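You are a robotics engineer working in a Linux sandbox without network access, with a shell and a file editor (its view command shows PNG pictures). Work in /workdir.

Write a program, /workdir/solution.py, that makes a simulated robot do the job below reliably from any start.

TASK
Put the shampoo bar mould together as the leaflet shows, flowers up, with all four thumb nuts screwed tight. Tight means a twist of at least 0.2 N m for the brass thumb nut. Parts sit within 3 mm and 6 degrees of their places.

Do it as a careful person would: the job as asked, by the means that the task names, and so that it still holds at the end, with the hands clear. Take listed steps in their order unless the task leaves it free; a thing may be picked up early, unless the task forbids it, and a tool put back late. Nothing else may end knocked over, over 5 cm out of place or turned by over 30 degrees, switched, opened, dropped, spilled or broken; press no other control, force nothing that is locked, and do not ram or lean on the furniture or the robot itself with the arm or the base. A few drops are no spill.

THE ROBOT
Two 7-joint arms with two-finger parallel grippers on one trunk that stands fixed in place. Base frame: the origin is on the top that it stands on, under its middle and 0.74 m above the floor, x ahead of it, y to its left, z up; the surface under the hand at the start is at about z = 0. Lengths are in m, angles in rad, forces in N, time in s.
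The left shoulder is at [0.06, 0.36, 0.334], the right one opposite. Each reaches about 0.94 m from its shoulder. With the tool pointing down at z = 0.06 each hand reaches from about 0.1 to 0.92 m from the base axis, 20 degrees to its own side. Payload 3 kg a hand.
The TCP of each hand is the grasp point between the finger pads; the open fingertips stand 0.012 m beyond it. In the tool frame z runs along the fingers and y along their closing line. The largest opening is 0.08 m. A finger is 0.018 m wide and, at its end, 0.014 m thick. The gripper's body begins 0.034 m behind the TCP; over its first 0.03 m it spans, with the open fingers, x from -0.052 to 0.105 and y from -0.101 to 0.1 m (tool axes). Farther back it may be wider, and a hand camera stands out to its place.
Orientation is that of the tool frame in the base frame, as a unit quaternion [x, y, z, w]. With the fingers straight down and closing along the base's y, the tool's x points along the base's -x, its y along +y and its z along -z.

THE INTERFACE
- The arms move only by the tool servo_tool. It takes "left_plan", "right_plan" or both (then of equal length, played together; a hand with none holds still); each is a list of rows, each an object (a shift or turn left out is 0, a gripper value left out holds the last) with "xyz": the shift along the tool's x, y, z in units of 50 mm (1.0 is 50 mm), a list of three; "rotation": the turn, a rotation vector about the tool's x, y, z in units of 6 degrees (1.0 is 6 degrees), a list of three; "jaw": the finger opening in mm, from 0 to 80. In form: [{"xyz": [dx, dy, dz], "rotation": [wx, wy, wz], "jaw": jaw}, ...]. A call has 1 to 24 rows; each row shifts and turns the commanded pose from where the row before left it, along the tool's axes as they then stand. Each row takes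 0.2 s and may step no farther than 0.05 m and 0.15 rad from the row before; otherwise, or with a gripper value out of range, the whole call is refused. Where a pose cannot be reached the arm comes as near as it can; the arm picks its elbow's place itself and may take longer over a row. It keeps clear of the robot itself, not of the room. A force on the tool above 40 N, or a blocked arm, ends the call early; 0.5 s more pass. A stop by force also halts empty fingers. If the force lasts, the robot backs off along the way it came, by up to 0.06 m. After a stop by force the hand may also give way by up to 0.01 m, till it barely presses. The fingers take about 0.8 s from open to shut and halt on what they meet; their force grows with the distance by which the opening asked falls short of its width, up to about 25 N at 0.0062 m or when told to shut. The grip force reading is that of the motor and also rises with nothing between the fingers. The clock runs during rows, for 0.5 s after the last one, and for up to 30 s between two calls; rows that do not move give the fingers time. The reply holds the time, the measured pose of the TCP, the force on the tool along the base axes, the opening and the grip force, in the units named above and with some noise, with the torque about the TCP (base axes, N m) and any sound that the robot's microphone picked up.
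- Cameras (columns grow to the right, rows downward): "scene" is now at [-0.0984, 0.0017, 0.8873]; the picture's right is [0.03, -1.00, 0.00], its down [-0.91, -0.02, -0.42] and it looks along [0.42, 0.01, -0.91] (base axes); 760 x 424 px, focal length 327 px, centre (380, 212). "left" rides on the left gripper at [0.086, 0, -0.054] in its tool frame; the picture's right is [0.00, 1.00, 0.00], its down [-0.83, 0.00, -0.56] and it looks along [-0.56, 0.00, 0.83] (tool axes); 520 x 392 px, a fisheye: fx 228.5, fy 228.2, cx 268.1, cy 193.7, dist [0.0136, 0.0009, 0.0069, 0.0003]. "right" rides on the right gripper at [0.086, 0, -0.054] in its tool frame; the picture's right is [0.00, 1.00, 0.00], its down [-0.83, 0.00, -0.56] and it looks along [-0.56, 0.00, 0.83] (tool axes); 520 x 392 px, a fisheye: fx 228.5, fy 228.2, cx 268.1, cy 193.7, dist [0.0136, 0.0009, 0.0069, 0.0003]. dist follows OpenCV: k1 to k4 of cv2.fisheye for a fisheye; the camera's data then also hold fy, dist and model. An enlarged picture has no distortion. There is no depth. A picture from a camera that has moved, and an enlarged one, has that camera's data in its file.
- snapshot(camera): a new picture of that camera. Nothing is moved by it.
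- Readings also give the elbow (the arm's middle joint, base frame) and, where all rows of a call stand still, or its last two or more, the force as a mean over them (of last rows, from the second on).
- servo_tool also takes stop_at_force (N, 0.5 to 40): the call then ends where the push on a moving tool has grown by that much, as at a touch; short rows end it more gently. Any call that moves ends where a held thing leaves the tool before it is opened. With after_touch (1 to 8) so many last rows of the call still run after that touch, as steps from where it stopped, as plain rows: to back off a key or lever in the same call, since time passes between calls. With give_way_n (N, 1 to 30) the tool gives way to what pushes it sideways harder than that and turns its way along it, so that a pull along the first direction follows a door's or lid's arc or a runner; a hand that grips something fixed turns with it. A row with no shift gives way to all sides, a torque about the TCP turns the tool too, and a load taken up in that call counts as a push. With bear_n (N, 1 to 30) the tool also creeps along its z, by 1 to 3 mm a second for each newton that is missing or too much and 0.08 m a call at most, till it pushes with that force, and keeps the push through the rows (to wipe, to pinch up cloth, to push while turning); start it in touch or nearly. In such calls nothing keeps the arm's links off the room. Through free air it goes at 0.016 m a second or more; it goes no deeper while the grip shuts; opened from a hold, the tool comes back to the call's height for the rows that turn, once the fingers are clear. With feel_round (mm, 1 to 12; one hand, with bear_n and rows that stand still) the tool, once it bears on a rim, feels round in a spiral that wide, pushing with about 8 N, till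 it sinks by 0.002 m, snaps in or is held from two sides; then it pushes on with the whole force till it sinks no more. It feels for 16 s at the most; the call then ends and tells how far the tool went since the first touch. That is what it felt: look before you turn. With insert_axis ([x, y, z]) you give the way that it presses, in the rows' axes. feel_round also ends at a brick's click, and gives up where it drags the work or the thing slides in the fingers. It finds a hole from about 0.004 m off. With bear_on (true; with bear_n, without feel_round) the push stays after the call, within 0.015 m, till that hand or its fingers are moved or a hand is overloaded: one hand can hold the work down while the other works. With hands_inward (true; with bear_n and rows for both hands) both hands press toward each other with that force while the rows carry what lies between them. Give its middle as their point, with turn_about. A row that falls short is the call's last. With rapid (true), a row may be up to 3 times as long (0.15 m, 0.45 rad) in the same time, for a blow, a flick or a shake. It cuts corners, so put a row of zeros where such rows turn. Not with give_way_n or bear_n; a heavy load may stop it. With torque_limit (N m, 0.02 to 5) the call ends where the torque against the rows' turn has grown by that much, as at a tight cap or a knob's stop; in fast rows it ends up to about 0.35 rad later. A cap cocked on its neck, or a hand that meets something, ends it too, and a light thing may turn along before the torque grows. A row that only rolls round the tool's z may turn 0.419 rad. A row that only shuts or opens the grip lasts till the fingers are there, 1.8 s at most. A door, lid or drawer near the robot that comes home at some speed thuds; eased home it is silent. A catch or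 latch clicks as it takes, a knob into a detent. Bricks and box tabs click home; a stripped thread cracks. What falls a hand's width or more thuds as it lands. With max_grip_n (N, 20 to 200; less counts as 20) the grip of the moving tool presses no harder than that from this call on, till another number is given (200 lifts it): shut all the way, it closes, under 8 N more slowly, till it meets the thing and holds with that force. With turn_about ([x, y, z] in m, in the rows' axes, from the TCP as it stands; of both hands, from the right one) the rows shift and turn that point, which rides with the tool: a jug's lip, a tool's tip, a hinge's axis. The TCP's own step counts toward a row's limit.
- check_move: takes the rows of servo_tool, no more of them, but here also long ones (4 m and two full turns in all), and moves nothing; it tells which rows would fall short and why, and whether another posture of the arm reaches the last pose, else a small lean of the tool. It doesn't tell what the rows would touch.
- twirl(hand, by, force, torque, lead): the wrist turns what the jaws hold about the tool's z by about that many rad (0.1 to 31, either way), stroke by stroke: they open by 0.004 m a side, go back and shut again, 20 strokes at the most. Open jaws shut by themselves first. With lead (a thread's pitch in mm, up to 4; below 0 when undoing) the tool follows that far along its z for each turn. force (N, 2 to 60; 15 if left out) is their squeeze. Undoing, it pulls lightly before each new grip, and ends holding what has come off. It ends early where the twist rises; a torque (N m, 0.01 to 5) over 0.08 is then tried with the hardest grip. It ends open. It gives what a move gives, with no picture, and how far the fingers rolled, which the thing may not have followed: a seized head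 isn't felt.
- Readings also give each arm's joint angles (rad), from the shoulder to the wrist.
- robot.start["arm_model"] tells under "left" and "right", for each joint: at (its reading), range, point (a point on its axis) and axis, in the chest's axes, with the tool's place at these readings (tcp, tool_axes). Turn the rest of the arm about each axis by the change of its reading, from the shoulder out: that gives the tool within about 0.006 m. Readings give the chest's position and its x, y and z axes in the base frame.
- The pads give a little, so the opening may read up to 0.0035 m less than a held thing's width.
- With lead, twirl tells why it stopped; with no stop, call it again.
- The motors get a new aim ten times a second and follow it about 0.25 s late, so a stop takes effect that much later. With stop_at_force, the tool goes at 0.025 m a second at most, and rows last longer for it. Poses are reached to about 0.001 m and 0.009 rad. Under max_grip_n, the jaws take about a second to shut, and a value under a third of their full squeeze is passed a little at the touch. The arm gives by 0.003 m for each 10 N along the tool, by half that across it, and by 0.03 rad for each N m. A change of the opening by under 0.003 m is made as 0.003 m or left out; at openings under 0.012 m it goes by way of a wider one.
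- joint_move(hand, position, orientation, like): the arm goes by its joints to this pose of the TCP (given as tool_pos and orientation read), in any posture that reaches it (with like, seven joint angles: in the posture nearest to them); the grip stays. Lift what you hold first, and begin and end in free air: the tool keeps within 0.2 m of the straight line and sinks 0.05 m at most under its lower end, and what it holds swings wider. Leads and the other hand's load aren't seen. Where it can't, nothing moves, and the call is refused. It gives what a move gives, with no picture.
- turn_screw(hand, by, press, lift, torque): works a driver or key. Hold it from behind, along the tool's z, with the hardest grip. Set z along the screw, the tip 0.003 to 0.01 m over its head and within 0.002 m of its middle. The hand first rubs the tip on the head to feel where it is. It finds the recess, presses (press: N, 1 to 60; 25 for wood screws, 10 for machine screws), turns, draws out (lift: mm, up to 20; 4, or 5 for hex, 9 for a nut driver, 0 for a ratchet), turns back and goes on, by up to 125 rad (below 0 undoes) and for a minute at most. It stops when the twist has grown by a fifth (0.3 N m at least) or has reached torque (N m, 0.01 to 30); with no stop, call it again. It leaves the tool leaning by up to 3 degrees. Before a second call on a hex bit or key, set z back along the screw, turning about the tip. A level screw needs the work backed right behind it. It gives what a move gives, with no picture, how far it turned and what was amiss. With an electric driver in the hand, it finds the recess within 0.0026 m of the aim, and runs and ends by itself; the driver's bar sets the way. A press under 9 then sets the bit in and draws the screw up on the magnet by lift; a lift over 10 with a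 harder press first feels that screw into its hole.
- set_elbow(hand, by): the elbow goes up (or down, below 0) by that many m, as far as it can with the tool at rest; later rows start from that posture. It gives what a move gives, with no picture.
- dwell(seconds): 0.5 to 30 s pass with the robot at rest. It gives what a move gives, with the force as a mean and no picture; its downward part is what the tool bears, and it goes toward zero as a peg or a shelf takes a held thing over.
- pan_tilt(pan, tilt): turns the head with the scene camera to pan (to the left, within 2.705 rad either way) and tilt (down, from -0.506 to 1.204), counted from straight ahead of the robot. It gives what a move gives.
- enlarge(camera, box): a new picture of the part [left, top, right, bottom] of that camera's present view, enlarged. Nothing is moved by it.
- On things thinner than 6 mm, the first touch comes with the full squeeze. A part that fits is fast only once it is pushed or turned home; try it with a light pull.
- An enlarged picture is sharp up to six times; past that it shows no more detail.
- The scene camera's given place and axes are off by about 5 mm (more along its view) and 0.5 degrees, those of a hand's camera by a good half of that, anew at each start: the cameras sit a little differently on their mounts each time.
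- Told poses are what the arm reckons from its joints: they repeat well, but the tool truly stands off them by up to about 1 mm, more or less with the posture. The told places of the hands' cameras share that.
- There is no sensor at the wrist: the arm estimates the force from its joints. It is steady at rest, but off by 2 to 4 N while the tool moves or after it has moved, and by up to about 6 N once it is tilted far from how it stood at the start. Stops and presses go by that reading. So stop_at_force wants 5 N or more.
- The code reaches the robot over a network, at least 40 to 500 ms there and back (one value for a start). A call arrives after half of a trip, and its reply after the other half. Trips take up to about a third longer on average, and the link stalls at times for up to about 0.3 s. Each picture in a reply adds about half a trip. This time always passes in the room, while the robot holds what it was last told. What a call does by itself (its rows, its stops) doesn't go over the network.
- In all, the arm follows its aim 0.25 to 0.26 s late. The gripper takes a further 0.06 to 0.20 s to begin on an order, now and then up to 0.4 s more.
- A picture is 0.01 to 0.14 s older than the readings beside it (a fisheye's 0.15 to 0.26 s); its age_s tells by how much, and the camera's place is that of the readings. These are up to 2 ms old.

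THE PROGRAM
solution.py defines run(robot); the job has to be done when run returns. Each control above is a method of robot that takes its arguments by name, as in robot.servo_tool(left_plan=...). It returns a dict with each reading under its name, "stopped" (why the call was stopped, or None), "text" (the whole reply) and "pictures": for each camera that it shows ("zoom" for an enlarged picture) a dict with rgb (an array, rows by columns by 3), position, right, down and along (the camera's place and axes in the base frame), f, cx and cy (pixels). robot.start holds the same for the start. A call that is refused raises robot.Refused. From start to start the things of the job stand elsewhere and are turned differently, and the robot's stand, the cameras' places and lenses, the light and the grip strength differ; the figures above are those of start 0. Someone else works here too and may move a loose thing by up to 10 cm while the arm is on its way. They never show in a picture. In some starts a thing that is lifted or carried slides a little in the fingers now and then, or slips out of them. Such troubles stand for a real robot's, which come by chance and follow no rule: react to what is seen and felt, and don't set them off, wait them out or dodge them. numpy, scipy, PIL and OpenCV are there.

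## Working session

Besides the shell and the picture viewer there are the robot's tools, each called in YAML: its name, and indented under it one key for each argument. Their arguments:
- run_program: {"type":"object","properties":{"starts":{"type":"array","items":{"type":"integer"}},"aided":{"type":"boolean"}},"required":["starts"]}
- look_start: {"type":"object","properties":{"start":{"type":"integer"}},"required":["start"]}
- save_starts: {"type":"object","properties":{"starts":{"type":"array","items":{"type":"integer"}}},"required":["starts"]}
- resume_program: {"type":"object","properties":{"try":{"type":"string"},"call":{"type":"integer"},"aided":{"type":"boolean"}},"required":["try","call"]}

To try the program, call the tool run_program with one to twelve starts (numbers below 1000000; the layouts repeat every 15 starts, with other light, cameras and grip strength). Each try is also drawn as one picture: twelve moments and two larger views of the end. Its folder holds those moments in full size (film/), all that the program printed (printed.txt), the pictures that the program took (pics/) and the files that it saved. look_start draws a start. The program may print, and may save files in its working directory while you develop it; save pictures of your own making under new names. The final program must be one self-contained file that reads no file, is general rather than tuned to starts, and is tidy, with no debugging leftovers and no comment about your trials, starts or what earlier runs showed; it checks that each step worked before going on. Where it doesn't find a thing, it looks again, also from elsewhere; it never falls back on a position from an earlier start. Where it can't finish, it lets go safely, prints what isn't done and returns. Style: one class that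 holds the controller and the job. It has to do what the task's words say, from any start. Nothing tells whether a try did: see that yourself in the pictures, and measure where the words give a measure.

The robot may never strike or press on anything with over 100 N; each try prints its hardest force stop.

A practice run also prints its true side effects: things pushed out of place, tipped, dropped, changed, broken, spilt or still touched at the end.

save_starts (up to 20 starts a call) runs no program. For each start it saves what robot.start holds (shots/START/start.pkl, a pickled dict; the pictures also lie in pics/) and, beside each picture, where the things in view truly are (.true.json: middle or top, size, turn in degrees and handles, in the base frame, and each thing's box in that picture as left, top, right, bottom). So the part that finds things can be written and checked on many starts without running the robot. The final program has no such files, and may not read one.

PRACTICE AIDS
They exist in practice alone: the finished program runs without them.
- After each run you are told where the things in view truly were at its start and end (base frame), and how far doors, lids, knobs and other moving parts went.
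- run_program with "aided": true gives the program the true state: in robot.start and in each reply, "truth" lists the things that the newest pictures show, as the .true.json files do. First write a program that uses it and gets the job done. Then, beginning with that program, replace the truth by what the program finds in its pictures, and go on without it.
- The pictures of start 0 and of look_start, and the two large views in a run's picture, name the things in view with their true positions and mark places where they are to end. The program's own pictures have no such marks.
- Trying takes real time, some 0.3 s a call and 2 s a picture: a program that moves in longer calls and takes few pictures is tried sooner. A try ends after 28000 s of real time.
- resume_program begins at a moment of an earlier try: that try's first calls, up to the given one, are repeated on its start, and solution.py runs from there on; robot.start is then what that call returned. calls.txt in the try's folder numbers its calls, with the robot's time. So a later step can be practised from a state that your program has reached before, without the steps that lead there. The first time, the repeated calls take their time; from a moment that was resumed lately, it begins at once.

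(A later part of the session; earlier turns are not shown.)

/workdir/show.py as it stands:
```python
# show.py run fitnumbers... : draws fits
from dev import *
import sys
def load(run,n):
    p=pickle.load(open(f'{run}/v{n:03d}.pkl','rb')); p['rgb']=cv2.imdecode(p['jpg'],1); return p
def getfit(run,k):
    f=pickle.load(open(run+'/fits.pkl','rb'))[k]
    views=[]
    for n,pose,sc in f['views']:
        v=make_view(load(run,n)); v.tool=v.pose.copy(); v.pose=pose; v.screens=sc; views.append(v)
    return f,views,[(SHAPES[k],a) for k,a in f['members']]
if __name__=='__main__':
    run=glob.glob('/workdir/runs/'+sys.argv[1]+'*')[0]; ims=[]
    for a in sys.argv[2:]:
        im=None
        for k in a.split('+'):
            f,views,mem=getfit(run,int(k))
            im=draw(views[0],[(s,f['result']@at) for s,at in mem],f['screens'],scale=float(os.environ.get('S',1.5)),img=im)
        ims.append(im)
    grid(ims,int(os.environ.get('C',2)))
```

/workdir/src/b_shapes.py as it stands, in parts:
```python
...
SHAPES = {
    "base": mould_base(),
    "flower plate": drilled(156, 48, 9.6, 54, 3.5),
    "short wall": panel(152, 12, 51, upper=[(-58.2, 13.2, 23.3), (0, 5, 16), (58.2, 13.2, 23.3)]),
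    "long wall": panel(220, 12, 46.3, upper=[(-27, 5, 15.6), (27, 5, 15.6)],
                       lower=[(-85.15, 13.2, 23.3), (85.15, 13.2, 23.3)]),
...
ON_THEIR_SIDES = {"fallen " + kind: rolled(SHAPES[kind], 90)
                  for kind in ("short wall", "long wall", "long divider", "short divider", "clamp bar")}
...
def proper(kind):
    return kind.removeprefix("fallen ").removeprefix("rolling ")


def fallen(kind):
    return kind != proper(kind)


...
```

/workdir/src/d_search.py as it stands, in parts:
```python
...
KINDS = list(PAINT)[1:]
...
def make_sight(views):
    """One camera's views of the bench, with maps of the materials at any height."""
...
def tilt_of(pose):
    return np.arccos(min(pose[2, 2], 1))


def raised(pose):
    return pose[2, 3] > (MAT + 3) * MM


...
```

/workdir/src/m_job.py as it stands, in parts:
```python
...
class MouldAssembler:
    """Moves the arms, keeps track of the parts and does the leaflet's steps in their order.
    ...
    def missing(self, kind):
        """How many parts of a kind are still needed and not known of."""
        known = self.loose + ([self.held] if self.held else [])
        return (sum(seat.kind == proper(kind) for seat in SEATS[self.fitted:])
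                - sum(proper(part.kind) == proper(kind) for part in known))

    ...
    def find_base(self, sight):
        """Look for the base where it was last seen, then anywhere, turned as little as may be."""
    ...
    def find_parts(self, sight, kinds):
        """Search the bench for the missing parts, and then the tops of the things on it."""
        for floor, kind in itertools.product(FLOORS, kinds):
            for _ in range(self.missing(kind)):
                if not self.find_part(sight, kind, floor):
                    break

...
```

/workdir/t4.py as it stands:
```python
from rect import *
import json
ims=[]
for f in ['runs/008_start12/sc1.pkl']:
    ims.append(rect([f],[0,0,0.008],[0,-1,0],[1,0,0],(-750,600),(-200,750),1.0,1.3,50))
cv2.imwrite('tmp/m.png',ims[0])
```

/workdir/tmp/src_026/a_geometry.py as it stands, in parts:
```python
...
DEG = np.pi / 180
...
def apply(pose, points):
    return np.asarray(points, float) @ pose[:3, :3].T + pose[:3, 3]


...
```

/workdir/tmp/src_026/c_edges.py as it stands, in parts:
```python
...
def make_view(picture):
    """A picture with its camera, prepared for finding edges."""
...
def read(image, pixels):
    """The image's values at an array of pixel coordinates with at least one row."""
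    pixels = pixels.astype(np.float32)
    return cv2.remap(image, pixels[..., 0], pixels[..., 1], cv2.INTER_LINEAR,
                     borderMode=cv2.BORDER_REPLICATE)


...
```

View /workdir/tmp/m.png

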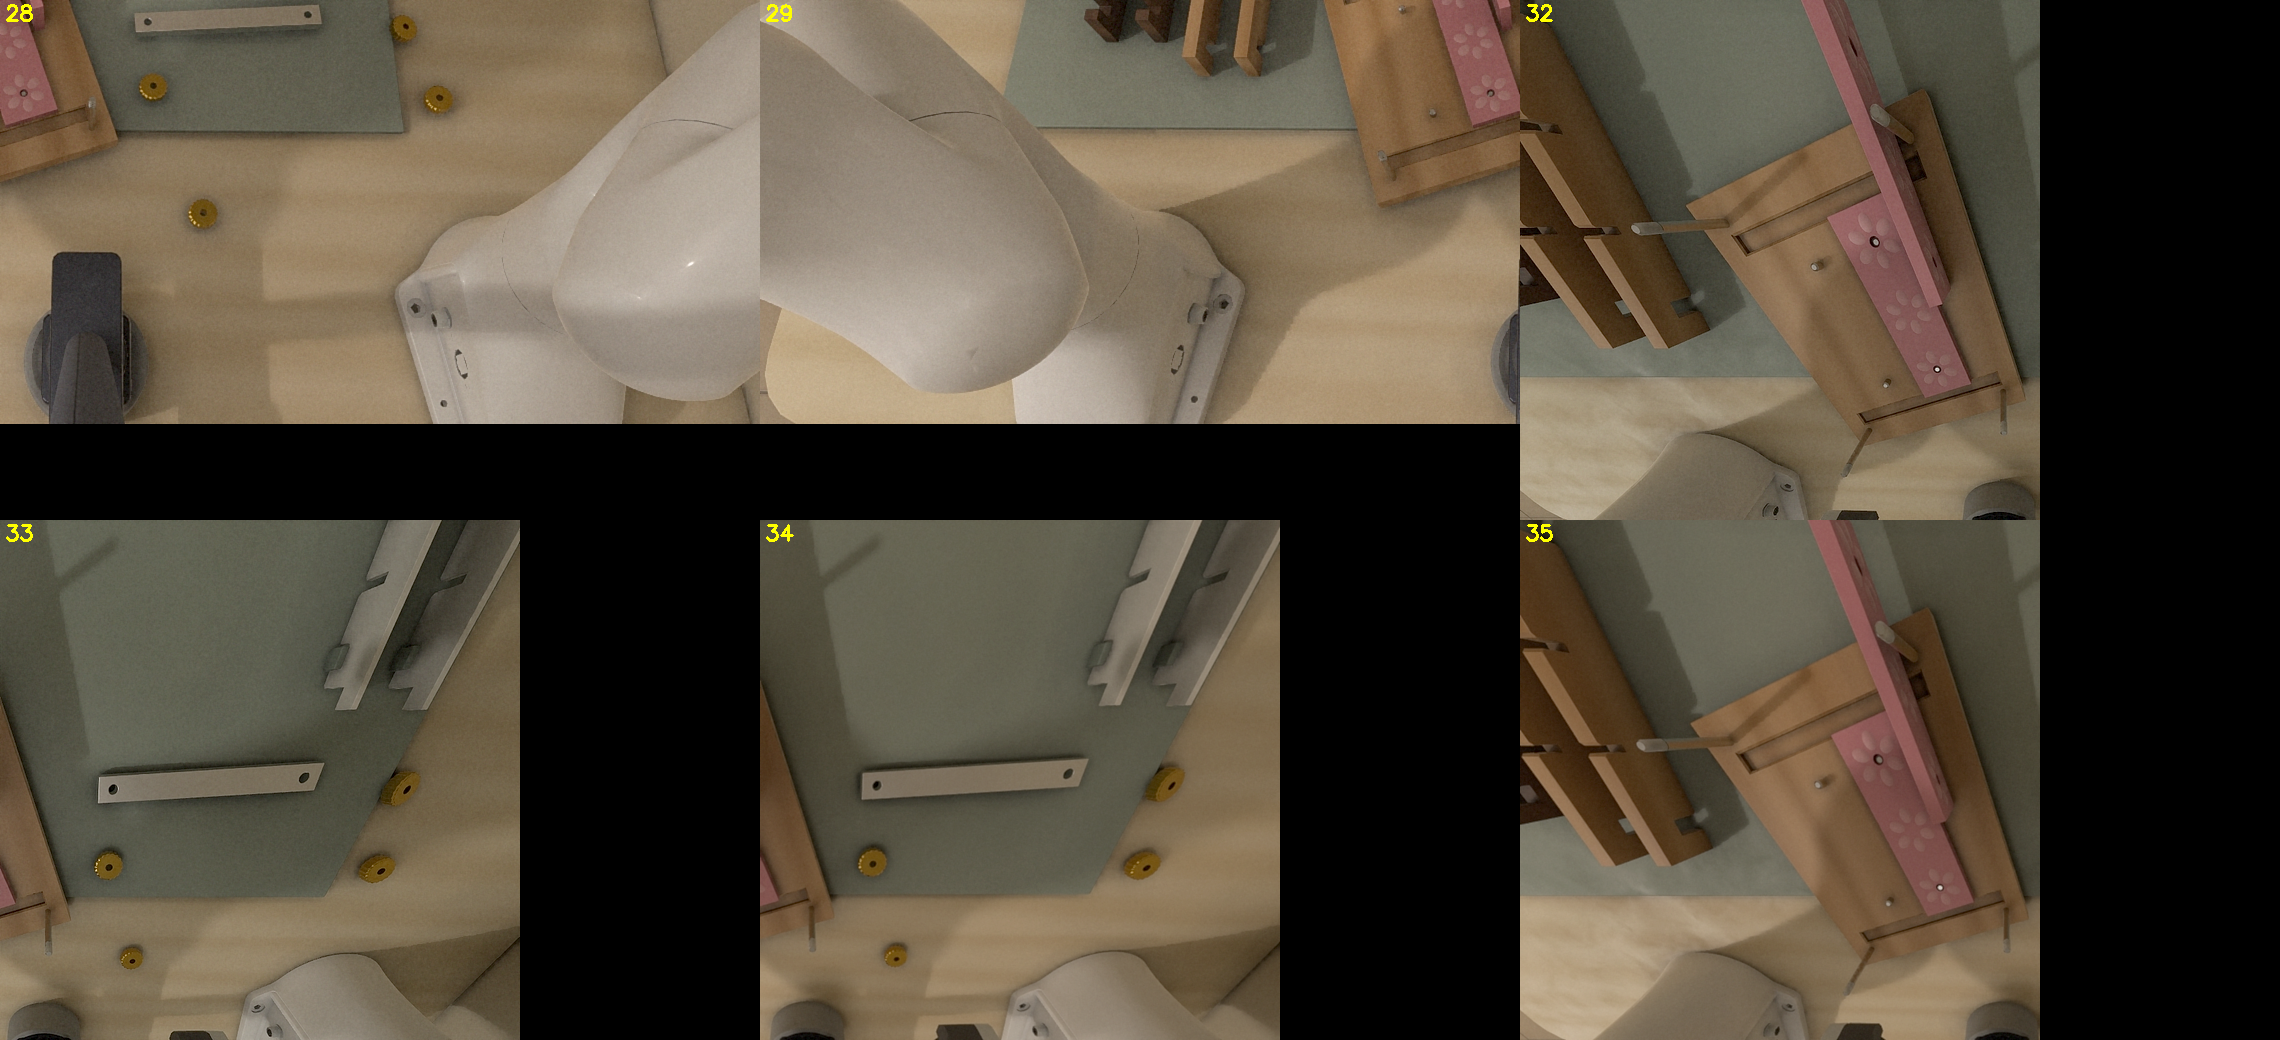

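```bash
cd /workdir; show(){ awk -v a=$2 -v b=$3 '{ if ($1+0>0 && $2 ~ /s$/) c=$1+0; if (c>=a && c<=b) print }' runs/026_start$1/log.txt | grep -v "^      [a-z]* [a-z]* \[" | cut -c1-210; }; echo 165; show 165 225 233 | grep -v find_part | grep -v find_base | head -40; echo 169; show 169 243 258 | grep -v "find_part\|find_base" | head -60
```

```text
165
  226 426.3s servo l [ 307.  -190.6   24.3  -90.1   -0.5    0. ] w 34.0 F [0.8 0.8 1.3] T [-0.01, 0.12, 0.1] {'stop_at_force': 8} 
  227 427.8s servo l [ 306.9 -190.7   24.4  -90.1   -0.5    0. ] w 19.6 F [0.8 0.7 1.3] T [-0.08, 0.1, 0.1]  
  228 429.6s servo l [ 307.5 -190.6   39.6  -90.1   -0.6    0. ] w 19.6 F [ 0.7  0.6 -1.9] T [-0.06, 0.14, 0.1] {'stop_at_force': 15} 
  229 430.9s servo l [ 307.1 -190.    85.4  -90.1   -0.5    0. ] w 19.6 F [-1.3  1.4 -1.2] T [-0.1, 0.05, -0.03]  
  230 432.5s servo l [ 306.6 -189.5  210.3  -90.1   -0.5    0. ] w 19.6 F [0.1 0.1 0.1] T [0.01, 0.09, 0.01]  
  231 435.2s joint l [ 199.8   86.5  210.1 -103.4    0.1   -0.1] w 19.6 F [0.  0.2 0. ] T [-0.13, 0.11, 0.07]  
    fit#220 v71 measure_base base [306.7 104.5   8.5 -13.4  -0.1   0. ] d [ 0.1  0.1  0.3  0.  -0.1  0. ] sup 0.80 sure 0.80 n 776 truth-est [ 0.4 -0.5 -0.4] yaw 0.4 tilt 0
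    fit#221 v71 measure_held clamp bar [208.8 126.2 193.6  76.4  -0.5   0.1] d [-1.3 -0.4 -0.4  0.   0.5  0.2] sup 0.86 sure 0.87 n 123 truth-est [1.2 0.8 0.4] yaw -0.4 tilt 1
    fit#222 v71 measure_held clamp bar [208.8 126.2 193.5  76.4  -0.5   0.1] d [-1.3 -0.4 -0.4  0.   0.5  0.2] sup 0.86 sure 0.87 n 123 truth-est [1.2 0.9 0.5] yaw -0.4 tilt 1
    fit#223 v71 measure_held clamp bar [208.8 126.2 193.5  76.4  -0.5   0.1] d [-1.3 -0.4 -0.4  0.   0.5  0.2] sup 0.86 sure 0.87 n 123 truth-est [1.2 0.9 0.5] yaw -0.4 tilt 1
MISHAP the clamp bar can't be fitted as it is held [([0.458, 0.498, 0.014], -18.0, 0), ([0.21, 0.127, 0.2], -104.0, 1)]
  233 439.8s joint l [533.6 387.  598.7  -2.4   4.6  -8.7] w 19.6 F [1.  1.1 0.6] T [-0.21, 0.11, 0.02]  
SURVEY missing []
169
  243 368.2s servo l [ 307.9 -177.1   36.5  -90.2   -0.1    0.2] w 19.4 F [-1.3 -0.3 -2.8] T [-0.22, -0.23, 0.06] {'stop_at_force': 15} 
  244 369.3s servo l [ 307.4 -176.2   82.1  -90.2   -0.1    0.2] w 19.4 F [-0.7  0.1 -2.9] T [-0.12, -0.15, -0.02]  
  245 370.6s servo l [ 308.5 -175.7  210.1  -90.2   -0.1    0.1] w 19.4 F [-1.  -0.2 -3.1] T [-0.13, -0.19, -0.05]  
  246 373.0s joint l [ 220.9   99.4  209.5 -106.4    0.     0. ] w 19.4 F [-0.6 -1.8 -1.3] T [-0.03, -0.01, 0.07]  
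    fit#240 v77 measure_base base [324.5  96.6   8.  -16.5  -0.1  -0. ] d [-0.2  0.4 -0.2 -0.  -0.1  0.1] sup 0.86 sure 0.83 n 753 truth-est [ 0.5 -0.6  0. ] yaw -0.5 tilt 0
    fit#241 v77 measure_held clamp bar [227.8 124.4 195.4  73.7  -0.   -0. ] d [-1.1 -0.4 -0.3  0.  -0.1 -0. ] sup 0.83 sure 0.85 n 126 truth-est [0.2 0.6 0.6] yaw 0.3 tilt 0
    fit#242 v77 measure_held clamp bar [227.5 123.3 195.5  73.7  -0.4  -0. ] d [-2.2 -0.4 -0.4  0.   0.4 -0.1] sup 0.81 sure 0.82 n 127 truth-est [0.5 1.8 0.5] yaw 0.3 tilt 0
    fit#243 v77 measure_held clamp bar [227.6 123.5 195.5  73.7  -0.4  -0. ] d [-2.  -0.4 -0.4  0.   0.3 -0.1] sup 0.81 sure 0.57 n 127 truth-est [0.4 1.5 0.5] yaw 0.3 tilt 0
MISHAP the clamp bar can't be fitted as it is held [([0.329, 0.499, 0.014], -166.0, 0), ([0.228, 0.125, 0.202], -106.0, 0)]
  248 377.1s joint l [533.7 387.3 598.5  -2.4   4.5  -8.8] w 19.4 F [-0.7  0.3 -0.7] T [-0.22, -0.2, 0.07]  
SURVEY missing []
  254 384.6s joint l [ 221.8   99.1  209.7 -106.5    0.     0.3] w 19.4 F [-1.1 -0.2 -1.2] T [-0.08, -0.1, 0.19]  
    fit#251 v82 measure_base base [324.5  96.7   8.1 -16.5  -0.1  -0. ] d [-0.7  0.8 -0.1 -0.  -0.1  0. ] sup 0.85 sure 0.82 n 753 truth-est [ 0.6 -0.7 -0. ] yaw -0.5 tilt 0
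    fit#252 v82 measure_held clamp bar [228.9 124.5 195.5  73.6   0.1  -0.3] d [-0.7 -0.4 -0.3  0.  -0.2 -0. ] sup 0.83 sure 0.86 n 126 truth-est [0.1 0.5 0.5] yaw 0.4 tilt 0
    fit#253 v82 measure_held clamp bar [229.  124.6 195.6  73.6   0.1  -0.3] d [-0.6 -0.4 -0.3  0.  -0.3 -0. ] sup 0.83 sure 0.86 n 126 truth-est [0.1 0.4 0.4] yaw 0.4 tilt 0
    fit#254 v82 measure_held clamp bar [229.  124.7 195.6  73.6   0.1  -0.3] d [-0.5 -0.4 -0.3  0.  -0.3 -0. ] sup 0.83 sure 0.86 n 126 truth-est [0.1 0.3 0.4] yaw 0.4 tilt 0
  256 386.8s servo l [ 221.5  100.   119.5 -106.4    0.3    0.1] w 19.4 F [-0.6  0.2 -0.4] T [-0.19, -0.24, 0.01]  
    fit#255 v83 measure_base base [324.7  96.6   8.1 -16.4  -0.1  -0. ] d [ 0.2 -0.  -0.1 -0.1 -0.1  0.1] sup 0.79 sure 0.72 n 926 truth-est [ 0.4 -0.7 -0. ] yaw -0.6 tilt 0
    fit#256 v83 measure_held clamp bar [228.3 124.4 105.7  73.8  -0.6  -0.1] d [-1.7 -0.4 -0.5 -0.   0.3 -0.2] sup 0.86 sure 0.82 n 126 truth-est [0.7 1.7 0.3] yaw 0.2 tilt 0
    fit#257 v83 measure_held clamp bar [228.3 124.4 105.7  73.8  -0.6  -0.1] d [-1.7 -0.4 -0.5 -0.   0.3 -0.2] sup 0.87 sure 0.83 n 126 truth-est [0.7 1.6 0.3] yaw 0.2 tilt 0
    fit#258 v83 measure_held clamp bar [228.3 124.4 105.7  73.8  -0.6  -0.1] d [-1.7 -0.4 -0.5 -0.   0.3 -0.2] sup 0.86 sure 0.82 n 126 truth-est [0.7 1.6 0.3] yaw 0.2 tilt 0
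MISHAP the clamp bar can't be fitted as it is held [([0.329, 0.499, 0.014], -166.0, 0), ([0.229, 0.126, 0.112], -106.0, 0)]
  258 388.7s servo l [ 220.8  100.5  209.3 -106.4    0.3    0.1] w 19.4 F [-1.2 -0.3 -2.4] T [-0.06, -0.2, 0.02]  
```

```bash
cd /workdir; show(){ awk -v a=$2 -v b=$3 '{ if ($1+0>0 && $2 ~ /s$/) c=$1+0; if (c>=a && c<=b) print }' runs/026_start$1/log.txt | grep -v "^      [a-z]* [a-z]* \[" | cut -c1-230; }; echo 168; show 168 79 81 | grep -v "find_part\|find_base" | head -8; show 168 470 482 | grep -v "find_part\|find_base" | head -40; echo 177;  show 177 462 481 | grep -v "find_part\|find_base" | head -50
```

```text
168
  79 121.7s servo r [368.3 370.8 209.9   0.1  -0.3  -0. ] w 11.8 F [-0.1  1.4 -3.1] T [-0.01, -0.01, 0.06]  
  80 123.3s joint r [382.3 344.8 240.8  11.5  -0.6   0.3] w 0.0 F [-0.5 -0.6 -2. ] T [0.13, -0.06, 0.04] {'unlike': [0.22, 1.11, -0.02, -1.44, 0.01, 0.31, 1.65]} STOP stopped (right hand): the held thing left the tool; the command
      | heard: thud / stopped (right hand): the held thing left the tool; the commanded pose is now the measured one
MISHAP the arm was held up on its way [([0.368, 0.372, 0.034], 0.0, 0), ([0.368, 0.418, 0.034], 0.0, 0)]
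  81 124.8s servo r [381.2 345.  238.5  11.5  -0.5   0.2] w 5.9 F [ 0.3 -0.7 -1.9] T [0.19, 0.06, 0.08]  
  471 819.7s servo r [ 263.6  270.1  102.1 -124.3   -0.2   -0.4] w 34.4 F [2.8 0.3 1.3] T [0.07, 0.34, 0.14] {'stop_at_force': 10} 
## stalls 0.00 twisted 480 t 820 nut [0.263, 0.269, 0.093] 103.0 [0.086, 0.1] bar 0 [0.074, 0.088] base [-49.0]
  472 820.9s servo r [ 263.8  269.7  101.9 -124.3   -0.2   -0.4] w 24.8 F [ 3.7 -1.1  1.2] T [0.05, 0.34, 0.15]  
  473 821.9s servo r [ 264.3  270.4  102.1 -126.4   -0.2   -0.4] w 25.2 F [3.4 1.9 1.2] T [-0.09, 0.13, -0.01] {'torque_limit': 0.24} STOP stopped in row 2 (right hand): the torque grew by the amount asked; the commanded pose is n
  474 825.5s servo r [ 263.2  272.1  102.6 -123.2    0.3   -0.3] w 34.0 F [ 2.6  8.2 -1.1] T [-0.05, 0.2, -0.12]  
    fit#490 v134 measure_base base [273.  144.3   8.9 -48.7  -0.1  -0. ] d [ 1.3  0.4  0.7 -0.  -0.   0. ] sup 0.15 sure 0.13 n 677 truth-est [-25.   -8.4  -0.8] yaw -2.3 tilt 3
    fit#491 v134 measure_base base [264.7 139.6   8.5 -49.6  -1.6   1.8] d [-7.  -4.3 -0.3  0.  -2.5 -0.8] sup 0.23 sure 0.20 n 663 truth-est [-14.8  -3.7  -0.5] yaw -1.4 tilt 3
    fit#492 v134 measure_base base [250.7 136.2   9.  -51.3  -1.9   1.9] d [-21.   -7.8   0.2  -0.2  -2.9  -2.5] sup 0.71 sure 0.69 n 580 truth-est [-0.6 -0.4 -0.9] yaw 0.3 tilt 3
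    fit#493 v134 measure_seated thumb nut [244.  262.2  86.7 -51.3  -1.8   2.4] d [ 0.2 -0.1 -2.7  0.4 -0.3  0. ] sup 0.85 sure 0.77 n 36 truth-est [-0.6 -0.2  0.3] yaw -30.7 tilt 3
    proud 0.2
  476 828.6s servo r [ 245.3  262.4  102.8 -124.2   -0.3   -0.3] w 33.7 F [ 4.5  8.2 -2.8] T [-0.14, 0.23, -0.07] {'stop_at_force': 10} 
## stalls 1.00 twisted 577 t 829 nut [0.243, 0.262, 0.094] 98.0 [0.086, 0.101] bar 3 [0.069, 0.087] base [-51.0]
  477 829.9s servo r [ 243.8  260.7  101.4 -124.5   -0.6    0.1] w 0.0 F [ 3.4  3.8 -2.1] T [-0.25, 0.35, 0.01]  
  478 835.4s servo r [243.3 260.5 101.4  21.4   0.3  -0.4] w 0.0 F [0.4 2.2 0. ] T [-0.13, -0.01, 0.12] {'torque_limit': 0.24} 
  479 839.2s servo r [ 243.9  261.   101.9 -123.1   -0.5   -0. ] w 34.0 F [1.2 0.9 0. ] T [0.01, 0.14, 0.16]  
    fit#494 v135 measure_base base [250.3 135.7   8.1 -51.7  -0.1   0. ] d [-0.4 -0.5 -0.1 -0.  -0.1 -0.3] sup 0.17 sure 0.15 n 684 truth-est [ 11.7 -36.7  -0. ] yaw -4.3 tilt 0
    fit#495 v135 measure_base base [248.  133.3   9.9 -52.   -3.3   3.2] d [-2.7 -2.9  1.  -0.3 -1.8 -0.7] sup 0.22 sure 0.18 n 662 truth-est [ 17.6 -34.8  -1.7] yaw -4.0 tilt 0
    fit#496 v135 measure_base base [257.3 112.1   9.1 -53.3  -2.5   1.1] d [  6.6 -24.1   0.2  -0.9   0.3  -2. ] sup 0.31 sure 0.26 n 661 truth-est [  6.6 -14.1  -1. ] yaw -2.7 tilt 0
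MISHAP the base isn't where it was [([0.143, 0.139, 0.095], -158.0, 0), ([0.269, 0.224, 0.093], 93.0, 0), ([0.311, -0.244, 0.015], -9.0, 0), ([0.213, -0.191, 0.015], -146.0, 0)]
  481 842.2s servo r [ 243.6  260.1  209.4 -123.5   -0.5   -0. ] w 34.0 F [2.  2.4 1.7] T [-0.19, 0.23, 0.1]  
  482 846.8s joint r [ 533.6 -387.1  598.1    2.4    4.8    8.9] w 34.0 F [ 0.7  2.4 -0.9] T [0.0, 0.22, 0.15]  
SURVEY missing []
177
  462 822.7s servo l [ 200.5 -242.9   46.8 -153.8   -3.6   12.3] w 39.8 F [-0.4  0.1  0.8] T [-0.05, -0.04, 0.04]  
    fit#412 v128 measure_loose thumb nut [ 205.1 -250.3    4.4   -0.7  -23.2   -0.5] d [ 0.5  0.8 -0.2 -0.1  1.2 -0.1] sup 0.60 sure 0.56 n 42 truth-est [-3.3 -3.8 -1.8] yaw -53.3 tilt 16
    fit#413 v128 measure_loose thumb nut [ 205.3 -250.5    4.5   -0.7  -23.    -0.4] d [ 0.7  0.6 -0.1 -0.   1.3 -0. ] sup 0.61 sure 0.56 n 42 truth-est [-3.5 -3.5 -1.9] yaw -53.3 tilt 16
    fit#414 v128 measure_loose thumb nut [ 215.8 -254.1    5.4   -0.9  -35.3    0.7] d [ 5.1 -3.  -0.5  0.6  0.1  0.2] sup 0.26 sure 0.20 n 40 truth-est [-12.7   0.1  -2.1] yaw -53.1 tilt 16
    fit#415 v128 measure_loose thumb nut [ 195.6 -253.2    0.1   -0.7    0.     0.1] d [-1.  -2.2  0.1  0.1  0.  -0. ] sup 0.41 sure 0.38 n 47 truth-est [ 3.4 -0.8  1.9] yaw -53.3 tilt 16
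  464 825.1s servo l [ 202.7 -247.1   21.2 -153.7   -4.5   11.7] w 39.8 F [-2.4  0.8  0. ] T [0.05, -0.25, -0.08] {'stop_at_force': 8} 
  465 826.4s servo l [ 202.6 -247.3   21.6 -153.7   -4.5   11.7] w 24.4 F [-2.7  0.6  0.5] T [0.04, -0.23, -0.08]  
  466 827.9s servo l [ 201.7 -244.5   37.  -153.7   -4.5   11.8] w 24.4 F [-1.2  1.4 -0.7] T [-0.04, -0.22, -0.09] {'stop_at_force': 15} 
  467 829.0s servo l [ 201.5 -234.2   80.7 -153.8   -4.5   11.7] w 24.4 F [-1.9 -0.3  0.2] T [0.01, -0.27, -0.12]  
  468 830.5s servo l [ 201.  -234.2  210.6 -153.7   -4.5   11.8] w 0.0 F [-1.2  0.7  1.5] T [0.02, -0.22, -0.24]  STOP stopped in row 3 (left hand): the held thing left the tool; the commanded pose is now the measured one
      | heard: thud
MISHAP the hand was held up on its way [([0.254, 0.208, 0.093], -35.0, 0), ([0.406, 0.21, 0.093], -142.0, 0), ([0.199, -0.254, 0.009], -54.0, 16), ([0.257, 0.008, 0.095], 63.0, 0)]
  469 832.1s servo l [ 201.  -234.2  210.4 -153.7   -4.5   11.7] w 5.9 F [-1.2  0.7  1.5] T [0.01, -0.22, -0.23]  
  470 835.6s joint l [533.4 385.9 598.5  -2.5   4.6  -8.9] w 5.9 F [-1.8  1.6 -0.2] T [-0.14, -0.3, -0.11]  
SURVEY missing []
TAKE thumb nut [  55.5 -161.2   -0.    -0.    -0.     0. ] right grip [ 1.3  4.9 19.7 75.  25.   0. ] roll -9 cost 20.6 open 35/40 drop 0.0 goal [236.8 308.8   8.2 -44.7   0.    0. ]
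  476 848.3s joint r [  98.7 -120.8  209.6   74.8   24.8    9. ] w 33.9 F [1.1 0.8 0.2] T [0.12, 0.06, -0.04]  
  477 850.0s servo r [  72.6 -135.2   73.    74.9   24.9    9. ] w 42.9 F [-0.7  0.2 -0.6] T [0.1, -0.09, -0.13]  
    fit#422 v133 measure_loose thumb nut [  56.2 -160.2   -0.    -0.    -0.     0. ] d [ 0.7  1.  -0.   0.  -0.  -0. ] sup 0.40 sure 0.31 n 50 truth-est [0.8 2.2 5. ] yaw -38.0 tilt 90
    fit#423 v133  thumb nut [  56.1 -160.1   -0.    -0.    -0.     0. ] d [-0.   0.1  0.   0.  -0.   0. ] sup 0.42 sure 0.36 n 50 truth-est [0.9 2.1 5. ] yaw -38.0 tilt 90
    fit#424 v133  fallen thumb nut [  55.9 -159.     0.   180.     0.    -0. ] d [ 0.3 -1.2  0.  -0.   0.  -0. ] sup 0.43 sure 0.37 n 66 truth-est [1.1 1.  5. ] yaw -38.0 tilt 90
  479 852.0s servo r [  63.9 -146.4   41.3   74.9   24.9    9. ] w 34.8 F [-1.1 -0.3 -0.8] T [0.24, -0.1, 0.08]  
    fit#425 v134 measure_loose thumb nut [  56.  -160.6    0.    -0.    -0.     0. ] d [-0.2 -0.4  0.   0.  -0.   0. ] sup 0.28 sure 0.25 n 51 truth-est [1.  2.6 5. ] yaw -38.0 tilt 90
    fit#426 v134 measure_loose thumb nut [  55.4 -158.4    0.1   -0.    -0.    -0. ] d [-0.8  1.8  0.1 -0.   0.  -0. ] sup 0.37 sure 0.30 n 50 truth-est [1.6 0.4 4.9] yaw -38.0 tilt 90
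MISHAP the thumb nut isn't where it was [([0.254, 0.208, 0.093], -35.0, 0), ([0.406, 0.21, 0.093], -142.0, 0), ([0.057, -0.158, 0.012], 142.0, 90), ([0.257, 0.008, 0.095], 63.0, 0)]
  481 855.2s servo r [  63.5 -136.7  182.2   74.5   24.9    8.9] w 34.8 F [-0.6 -0.6  1.1] T [0.2, -0.34, -0.21]  STOP stopped in row 4 (right hand): the arm was blocked (upper arm on something outside); the commanded pose is now
      | the right upper arm leant on something, up to 148 N
RECOVERY FAILED the hand was held up on its way
```

```bash
cd /workdir; cat tmp/rs2.py tmp/surv.py tmp/ed.py tmp/t4.py dev.py; ls -d runs/0[12]* | tr '\n' ' '; nproc; df -h . | tail -1
```

```text
# rs2.py run state firstview fitted : replay a survey from the head
import sys
from show import *
run=glob.glob('/workdir/runs/'+sys.argv[1]+'*')[0]
st=pickle.load(open('shots/0/start.pkl','rb'))
job=MouldAssembler(Record(start=st)); body=job.body
vars(job).update(pickle.load(open(f'{run}/state{sys.argv[2]}.pkl','rb'))); job.body=body
job.fitted=int(sys.argv[4]); job.loose=[]; job.held=None
n=int(sys.argv[3]); pics=[load(run,k) for k in range(n,n+4)]
views=[make_view(p) for p in pics]
for v in views: v.pose=inverse(job.head_error)@v.pose
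s=make_sight(views); T=time.time()
job.find_base(s); job.find_parts(s,KINDS); job.find_parts(s,ON_THEIR_SIDES); truth=pics[-1]['truth']
print('missing',[k for k in KINDS if job.missing(k)],'%.1fs'%(time.time()-T))
for p in job.loose:
    if raised(p.pose) or fallen(p.kind) or p.kind==SEATS[job.fitted].kind: print(p.kind,six(p.pose),apply(p.pose,SHAPES[p.kind].middle)*1000)
print([(t['centre'],t['yaw'],t['tilt']) for t in truth or () if t['name']==SEATS[job.fitted].kind])
T=time.time(); plan,fits=job.choose(SEATS[job.fitted]); print(plan.hand,fits,six(plan.part.pose),six(plan.grip.pose@DOWNWARD),plan.cost,time.time()-T)
import sys
from show import *
old=len(sys.argv)>1 and sys.argv[1]=='old'
if old:
    exec(''.join(open(f).read() for f in sorted(glob.glob('/workdir/tmp/src_019/[a-x]_*.py'))))
C=pickle.load(open('tmp/colours.pkl','rb'))
NAMES = {"mould base": "base", "brass thumb nut": "thumb nut"}
st=pickle.load(open('shots/0/start.pkl','rb'))
for run in sorted(C):
    if '014_' not in run: continue
    job=MouldAssembler(Record(start=st)); T=time.time()
    views=[make_view(load(run,k)) for k in range(2,6)]
    for v in views: v.pose=inverse(C[run]['G'])@v.pose
    s=make_sight(views); job.room=find_room(s)
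    job.find_base(s); job.find_parts(s,KINDS); truth=C[run]['truth']
    out=[]
    for p in job.loose:
        c=apply(p.pose,SHAPES[p.kind].middle)
        t=min((t for t in truth if NAMES.get(t['name'],t['name'])==p.kind),key=lambda t:np.linalg.norm(c-t['centre']))
        e=(t['centre']-c)*1000
        if np.linalg.norm(e)>2 or abs(tilt_of(p.pose)/DEG-t['tilt'])>3: out.append('%s %s tilt %.0f/%.0f at %s'%(p.kind,e.round(1),tilt_of(p.pose)/DEG,t['tilt'],(c[:2]*1000).round()))
    print(run[-3:],'missing',[k for k in KINDS if job.missing(k)],out,'%.1fs'%(time.time()-T),flush=True)
def sub(f,a,b):
    s=open(f).read(); assert s.count(a)==1,(f,a,s.count(a)); open(f,'w').write(s.replace(a,b))
M='/workdir/src/m_job.py'
from show import *
import collections
run='/workdir/runs/026_start173'
st=pickle.load(open('shots/0/start.pkl','rb'))
job=MouldAssembler(Record(start=st))
vars(job).update(pickle.load(open(run+'/state561.pkl','rb')))
part=job.loose[0]; print(six(part.pose))
for variant in (part.pose, frame([0.199,-0.378,0.002],0,-15*DEG), frame([0.199,-0.378,0.0])):
  part.pose=variant
  for hand in HANDS:
    arm=job.arms[hand]; obs=job.obstacles(hand,part); near=joined([obs,arm.pedestal]); why=collections.Counter(); best={}
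    for g in grips('thumb nut'):
        pinch = apply(part.pose, g.pose[:3, 3]); gripping = part.pose @ g.pose
        tool = nudged(gripping, np.r_[0, 0, 0, g.roll, 0, 0], gripping[:3, :3], pinch)
        boxes=joined([placed(fingers(0.031), tool), placed(PALM, tool, 1.5 * MM)])
        if gap(boxes,job.room.bench,0.002)<=0.5*MM: w='bench'
        elif gap(boxes,near,0.008)<0.7*MM: w='hand'
        elif posture(arm,tool) is None: w='posture'
        elif job.overhead(hand,shifted(tool,-HOVER*tool[:3,2])) is None: w='overhead'
        elif posture(arm,shifted(tool,-HOVER*tool[:3,2])) is None: w='hoverposture'
        elif job.pick_up(hand,part,g,obs) is None: w='limbs'
        else: w='ok'
        why[w]+=1; best.setdefault(w,six(tool@DOWNWARD).round().tolist())
    print(hand,dict(why),{k:v for k,v in best.items() if k in('ok','limbs','overhead')})
  try: plan,fits=job.choose(SEATS[14]); print(plan.hand,fits,plan.cost)
  except RuntimeError as e: print(e)
import glob,pickle,json,os,time
import numpy as np
np.set_printoptions(precision=2,suppress=True,linewidth=200)
src=''.join(open(f).read() for f in sorted(glob.glob('/workdir/src/[a-x]_*.py')))
exec(compile(src,'main','exec'))
def draw(view,members,screens=(),scale=1,g=1.4,img=None):
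    im=(255*(np.clip(view.rgb,0,255)/255.)**(1/g)).astype(np.uint8)[...,::-1] if img is None else img
    im=cv2.resize(im,None,fx=scale,fy=scale,interpolation=cv2.INTER_CUBIC) if img is None else im
    e=visible_edges(view,members,joined(screens)); off,sure=nearest_edges(view,e,2.5)
    for p,o,s in zip(e.pixels,off,sure):
        c=(0,255,0) if (abs(o)<1.2 and s>0.4) else (255,0,255)
        cv2.circle(im,tuple(((p+.5)*scale-.5).round().astype(int).tolist()),0 if scale<2 else 1,c,-1)
    return im
def grid(ims,cols,name='/workdir/tmp/m.png'):
    H=max(i.shape[0] for i in ims);W=max(i.shape[1] for i in ims)
    M=np.zeros((H*((len(ims)+cols-1)//cols),W*cols,3),np.uint8)
    for k,i in enumerate(ims): M[k//cols*H:k//cols*H+i.shape[0],k%cols*W:k%cols*W+i.shape[1]]=i
    cv2.imwrite(name,M)
def six(T): return np.r_[T[:3,3]*1000,np.degrees(Rotation.from_matrix(T[:3,:3]).as_euler('ZYX'))]
runs/010_start12 runs/011_start1 runs/012_start1 runs/012_start16 runs/012_start31 runs/013_start0 runs/013_start1 runs/013_start13 runs/013_start16 runs/013_start2 runs/013_start3 runs/013_start5 runs/013_start9 runs/014_start106 runs/014_start107 runs/014_start108 runs/014_start109 runs/014_start111 runs/014_start112 runs/014_start113 runs/014_start114 runs/014_start115 runs/014_start116 runs/014_start117 runs/014_start119 runs/015_start0 runs/016_start0 runs/017_start0 runs/018_start120 runs/018_start121 runs/018_start122 runs/018_start124 runs/018_start126 runs/018_start128 runs/018_start129 runs/018_start134 runs/019_start135 runs/019_start136 runs/019_start138 runs/019_start139 runs/019_start141 runs/019_start143 runs/019_start144 runs/019_start149 runs/020_start0 runs/021_start135 runs/022_start150 runs/022_start152 runs/022_start155 runs/022_start156 runs/022_start157 runs/022_start158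 runs/022_start159 runs/022_start160 runs/022_start161 runs/022_start162 runs/022_start163 runs/022_start164 runs/023_start150 runs/024_start150 runs/025_start161 runs/026_start165 runs/026_start166 runs/026_start167 runs/026_start168 runs/026_start169 runs/026_start170 runs/026_start171 runs/026_start172 runs/026_start173 runs/026_start175 runs/026_start177 runs/026_start178 2
/dev/vda        252G  5.9G   76G   8% /
```

```bash
cd /workdir; export PYTHONPATH=$PYTHONPATH:.:tmp OMP_NUM_THREADS=1; cp -r src tmp/src_026b
cat > tmp/bs.py <<'E'
# bs.py [old] [run prefixes]: all head surveys after mishaps, replayed without memory
import sys
from show import *
import multiprocessing as mp
old='old' in sys.argv
if old: exec(''.join(open(f).read() for f in sorted(glob.glob('/workdir/tmp/src_026b/[a-x]_*.py'))))
NAMES = {"mould base": "base", "brass thumb nut": "thumb nut"}
st=pickle.load(open('shots/0/start.pkl','rb'))
def cases(run):
    try: F=pickle.load(open(run+'/fits.pkl','rb'))
    except Exception: return []
    out={}; seen=set()
    for f in F:
        if len(f['views'])==4 and f['members'][0][0]=='base' and f['views'][0][0]>6:
            n=f['views'][0][0]; p=load(run,n)
            if p['truth'] is None or p['position'][2]<0.7 or n in out: continue
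            T=[t for k in range(n,n+4) for t in load(run,k)['truth']]
            key=(len(f['members']),tuple(sorted({tuple(np.round(np.array(t['centre'])*200)) for t in T})))
            if key in seen: continue
            seen.add(key); out[n]=(run,n,f,T)
    return list(out.values())
def one(c):
    run,n,f,T=c; S=sorted(glob.glob(run+'/state*.pkl'))
    job=MouldAssembler(Record(start=st)); body=job.body
    vars(job).update(pickle.load(open(S[0],'rb'))); job.body=body; job.mistaken=[]
    job.fitted=len(f['members'])-1; job.loose=[]; job.held=None; job.base=f['pose']
    views=[]
    for k,pose,sc in f['views']:
        v=make_view(load(run,k)); v.pose=pose; views.append(v)
    s=make_sight(views); t0=time.time()
    try:
        job.find_base(s)
        if old: job.find_parts(s,KINDS); job.find_parts(s,ON_THEIR_SIDES)
        else: job.find_parts(s,[*KINDS,*ON_THEIR_SIDES])
    except Exception as e: return '%s v%d ERR %r'%(run[-12:],n,e)
    out=[]
    for p in job.loose:
        c=apply(p.pose,SHAPES[p.kind].middle); th=[t for t in T if NAMES.get(t['name'],t['name'])==proper(p.kind)]
        if not th: out.append('GHOST %s %s'%(p.kind,(c*1000).round())); continue
        t=min(th,key=lambda t:np.linalg.norm(c-t['centre'])); e=(t['centre']-c)*1000
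        tilt=tilt_of(p.pose@getattr(SHAPES[p.kind],'upright',np.eye(4)))/DEG
        bad=np.linalg.norm(e)>4 or abs(tilt-t['tilt'])>10
        if bad or fallen(p.kind) or raised(p.pose): out.append('%s%s e%s tilt %.0f/%.0f at %s s%.2f'%('BAD ' if bad else '',p.kind,e.round(),tilt,t['tilt'],(c*1000).round(),getattr(p,'sure',0)))
    return '%s v%d f%d missing %s %s %.0fs'%(run[-12:],n,job.fitted,[k for k in KINDS if job.missing(k)],out,time.time()-t0)
if __name__=='__main__':
    pre=[a for a in sys.argv[1:] if a!='old'] or ['018','019','022','026']
    runs=sorted(r for p in pre for r in glob.glob('/workdir/runs/'+p+'*'))
    with mp.Pool(2) as p:
        C=sum(p.map(cases,runs),[])
        for r in p.imap(one,C): print(r,flush=True)
E
time python tmp/bs.py old > tmp/bs_old.txt 2>&1; wc -l tmp/bs_old.txt; cut -c1-230 tmp/bs_old.txt | grep -v "missing \[\] \[\]"
```

```text
Still running in the background as job /tmp/bash_jobs.1000/46adb1f8fbb0 (pid 11068).
```

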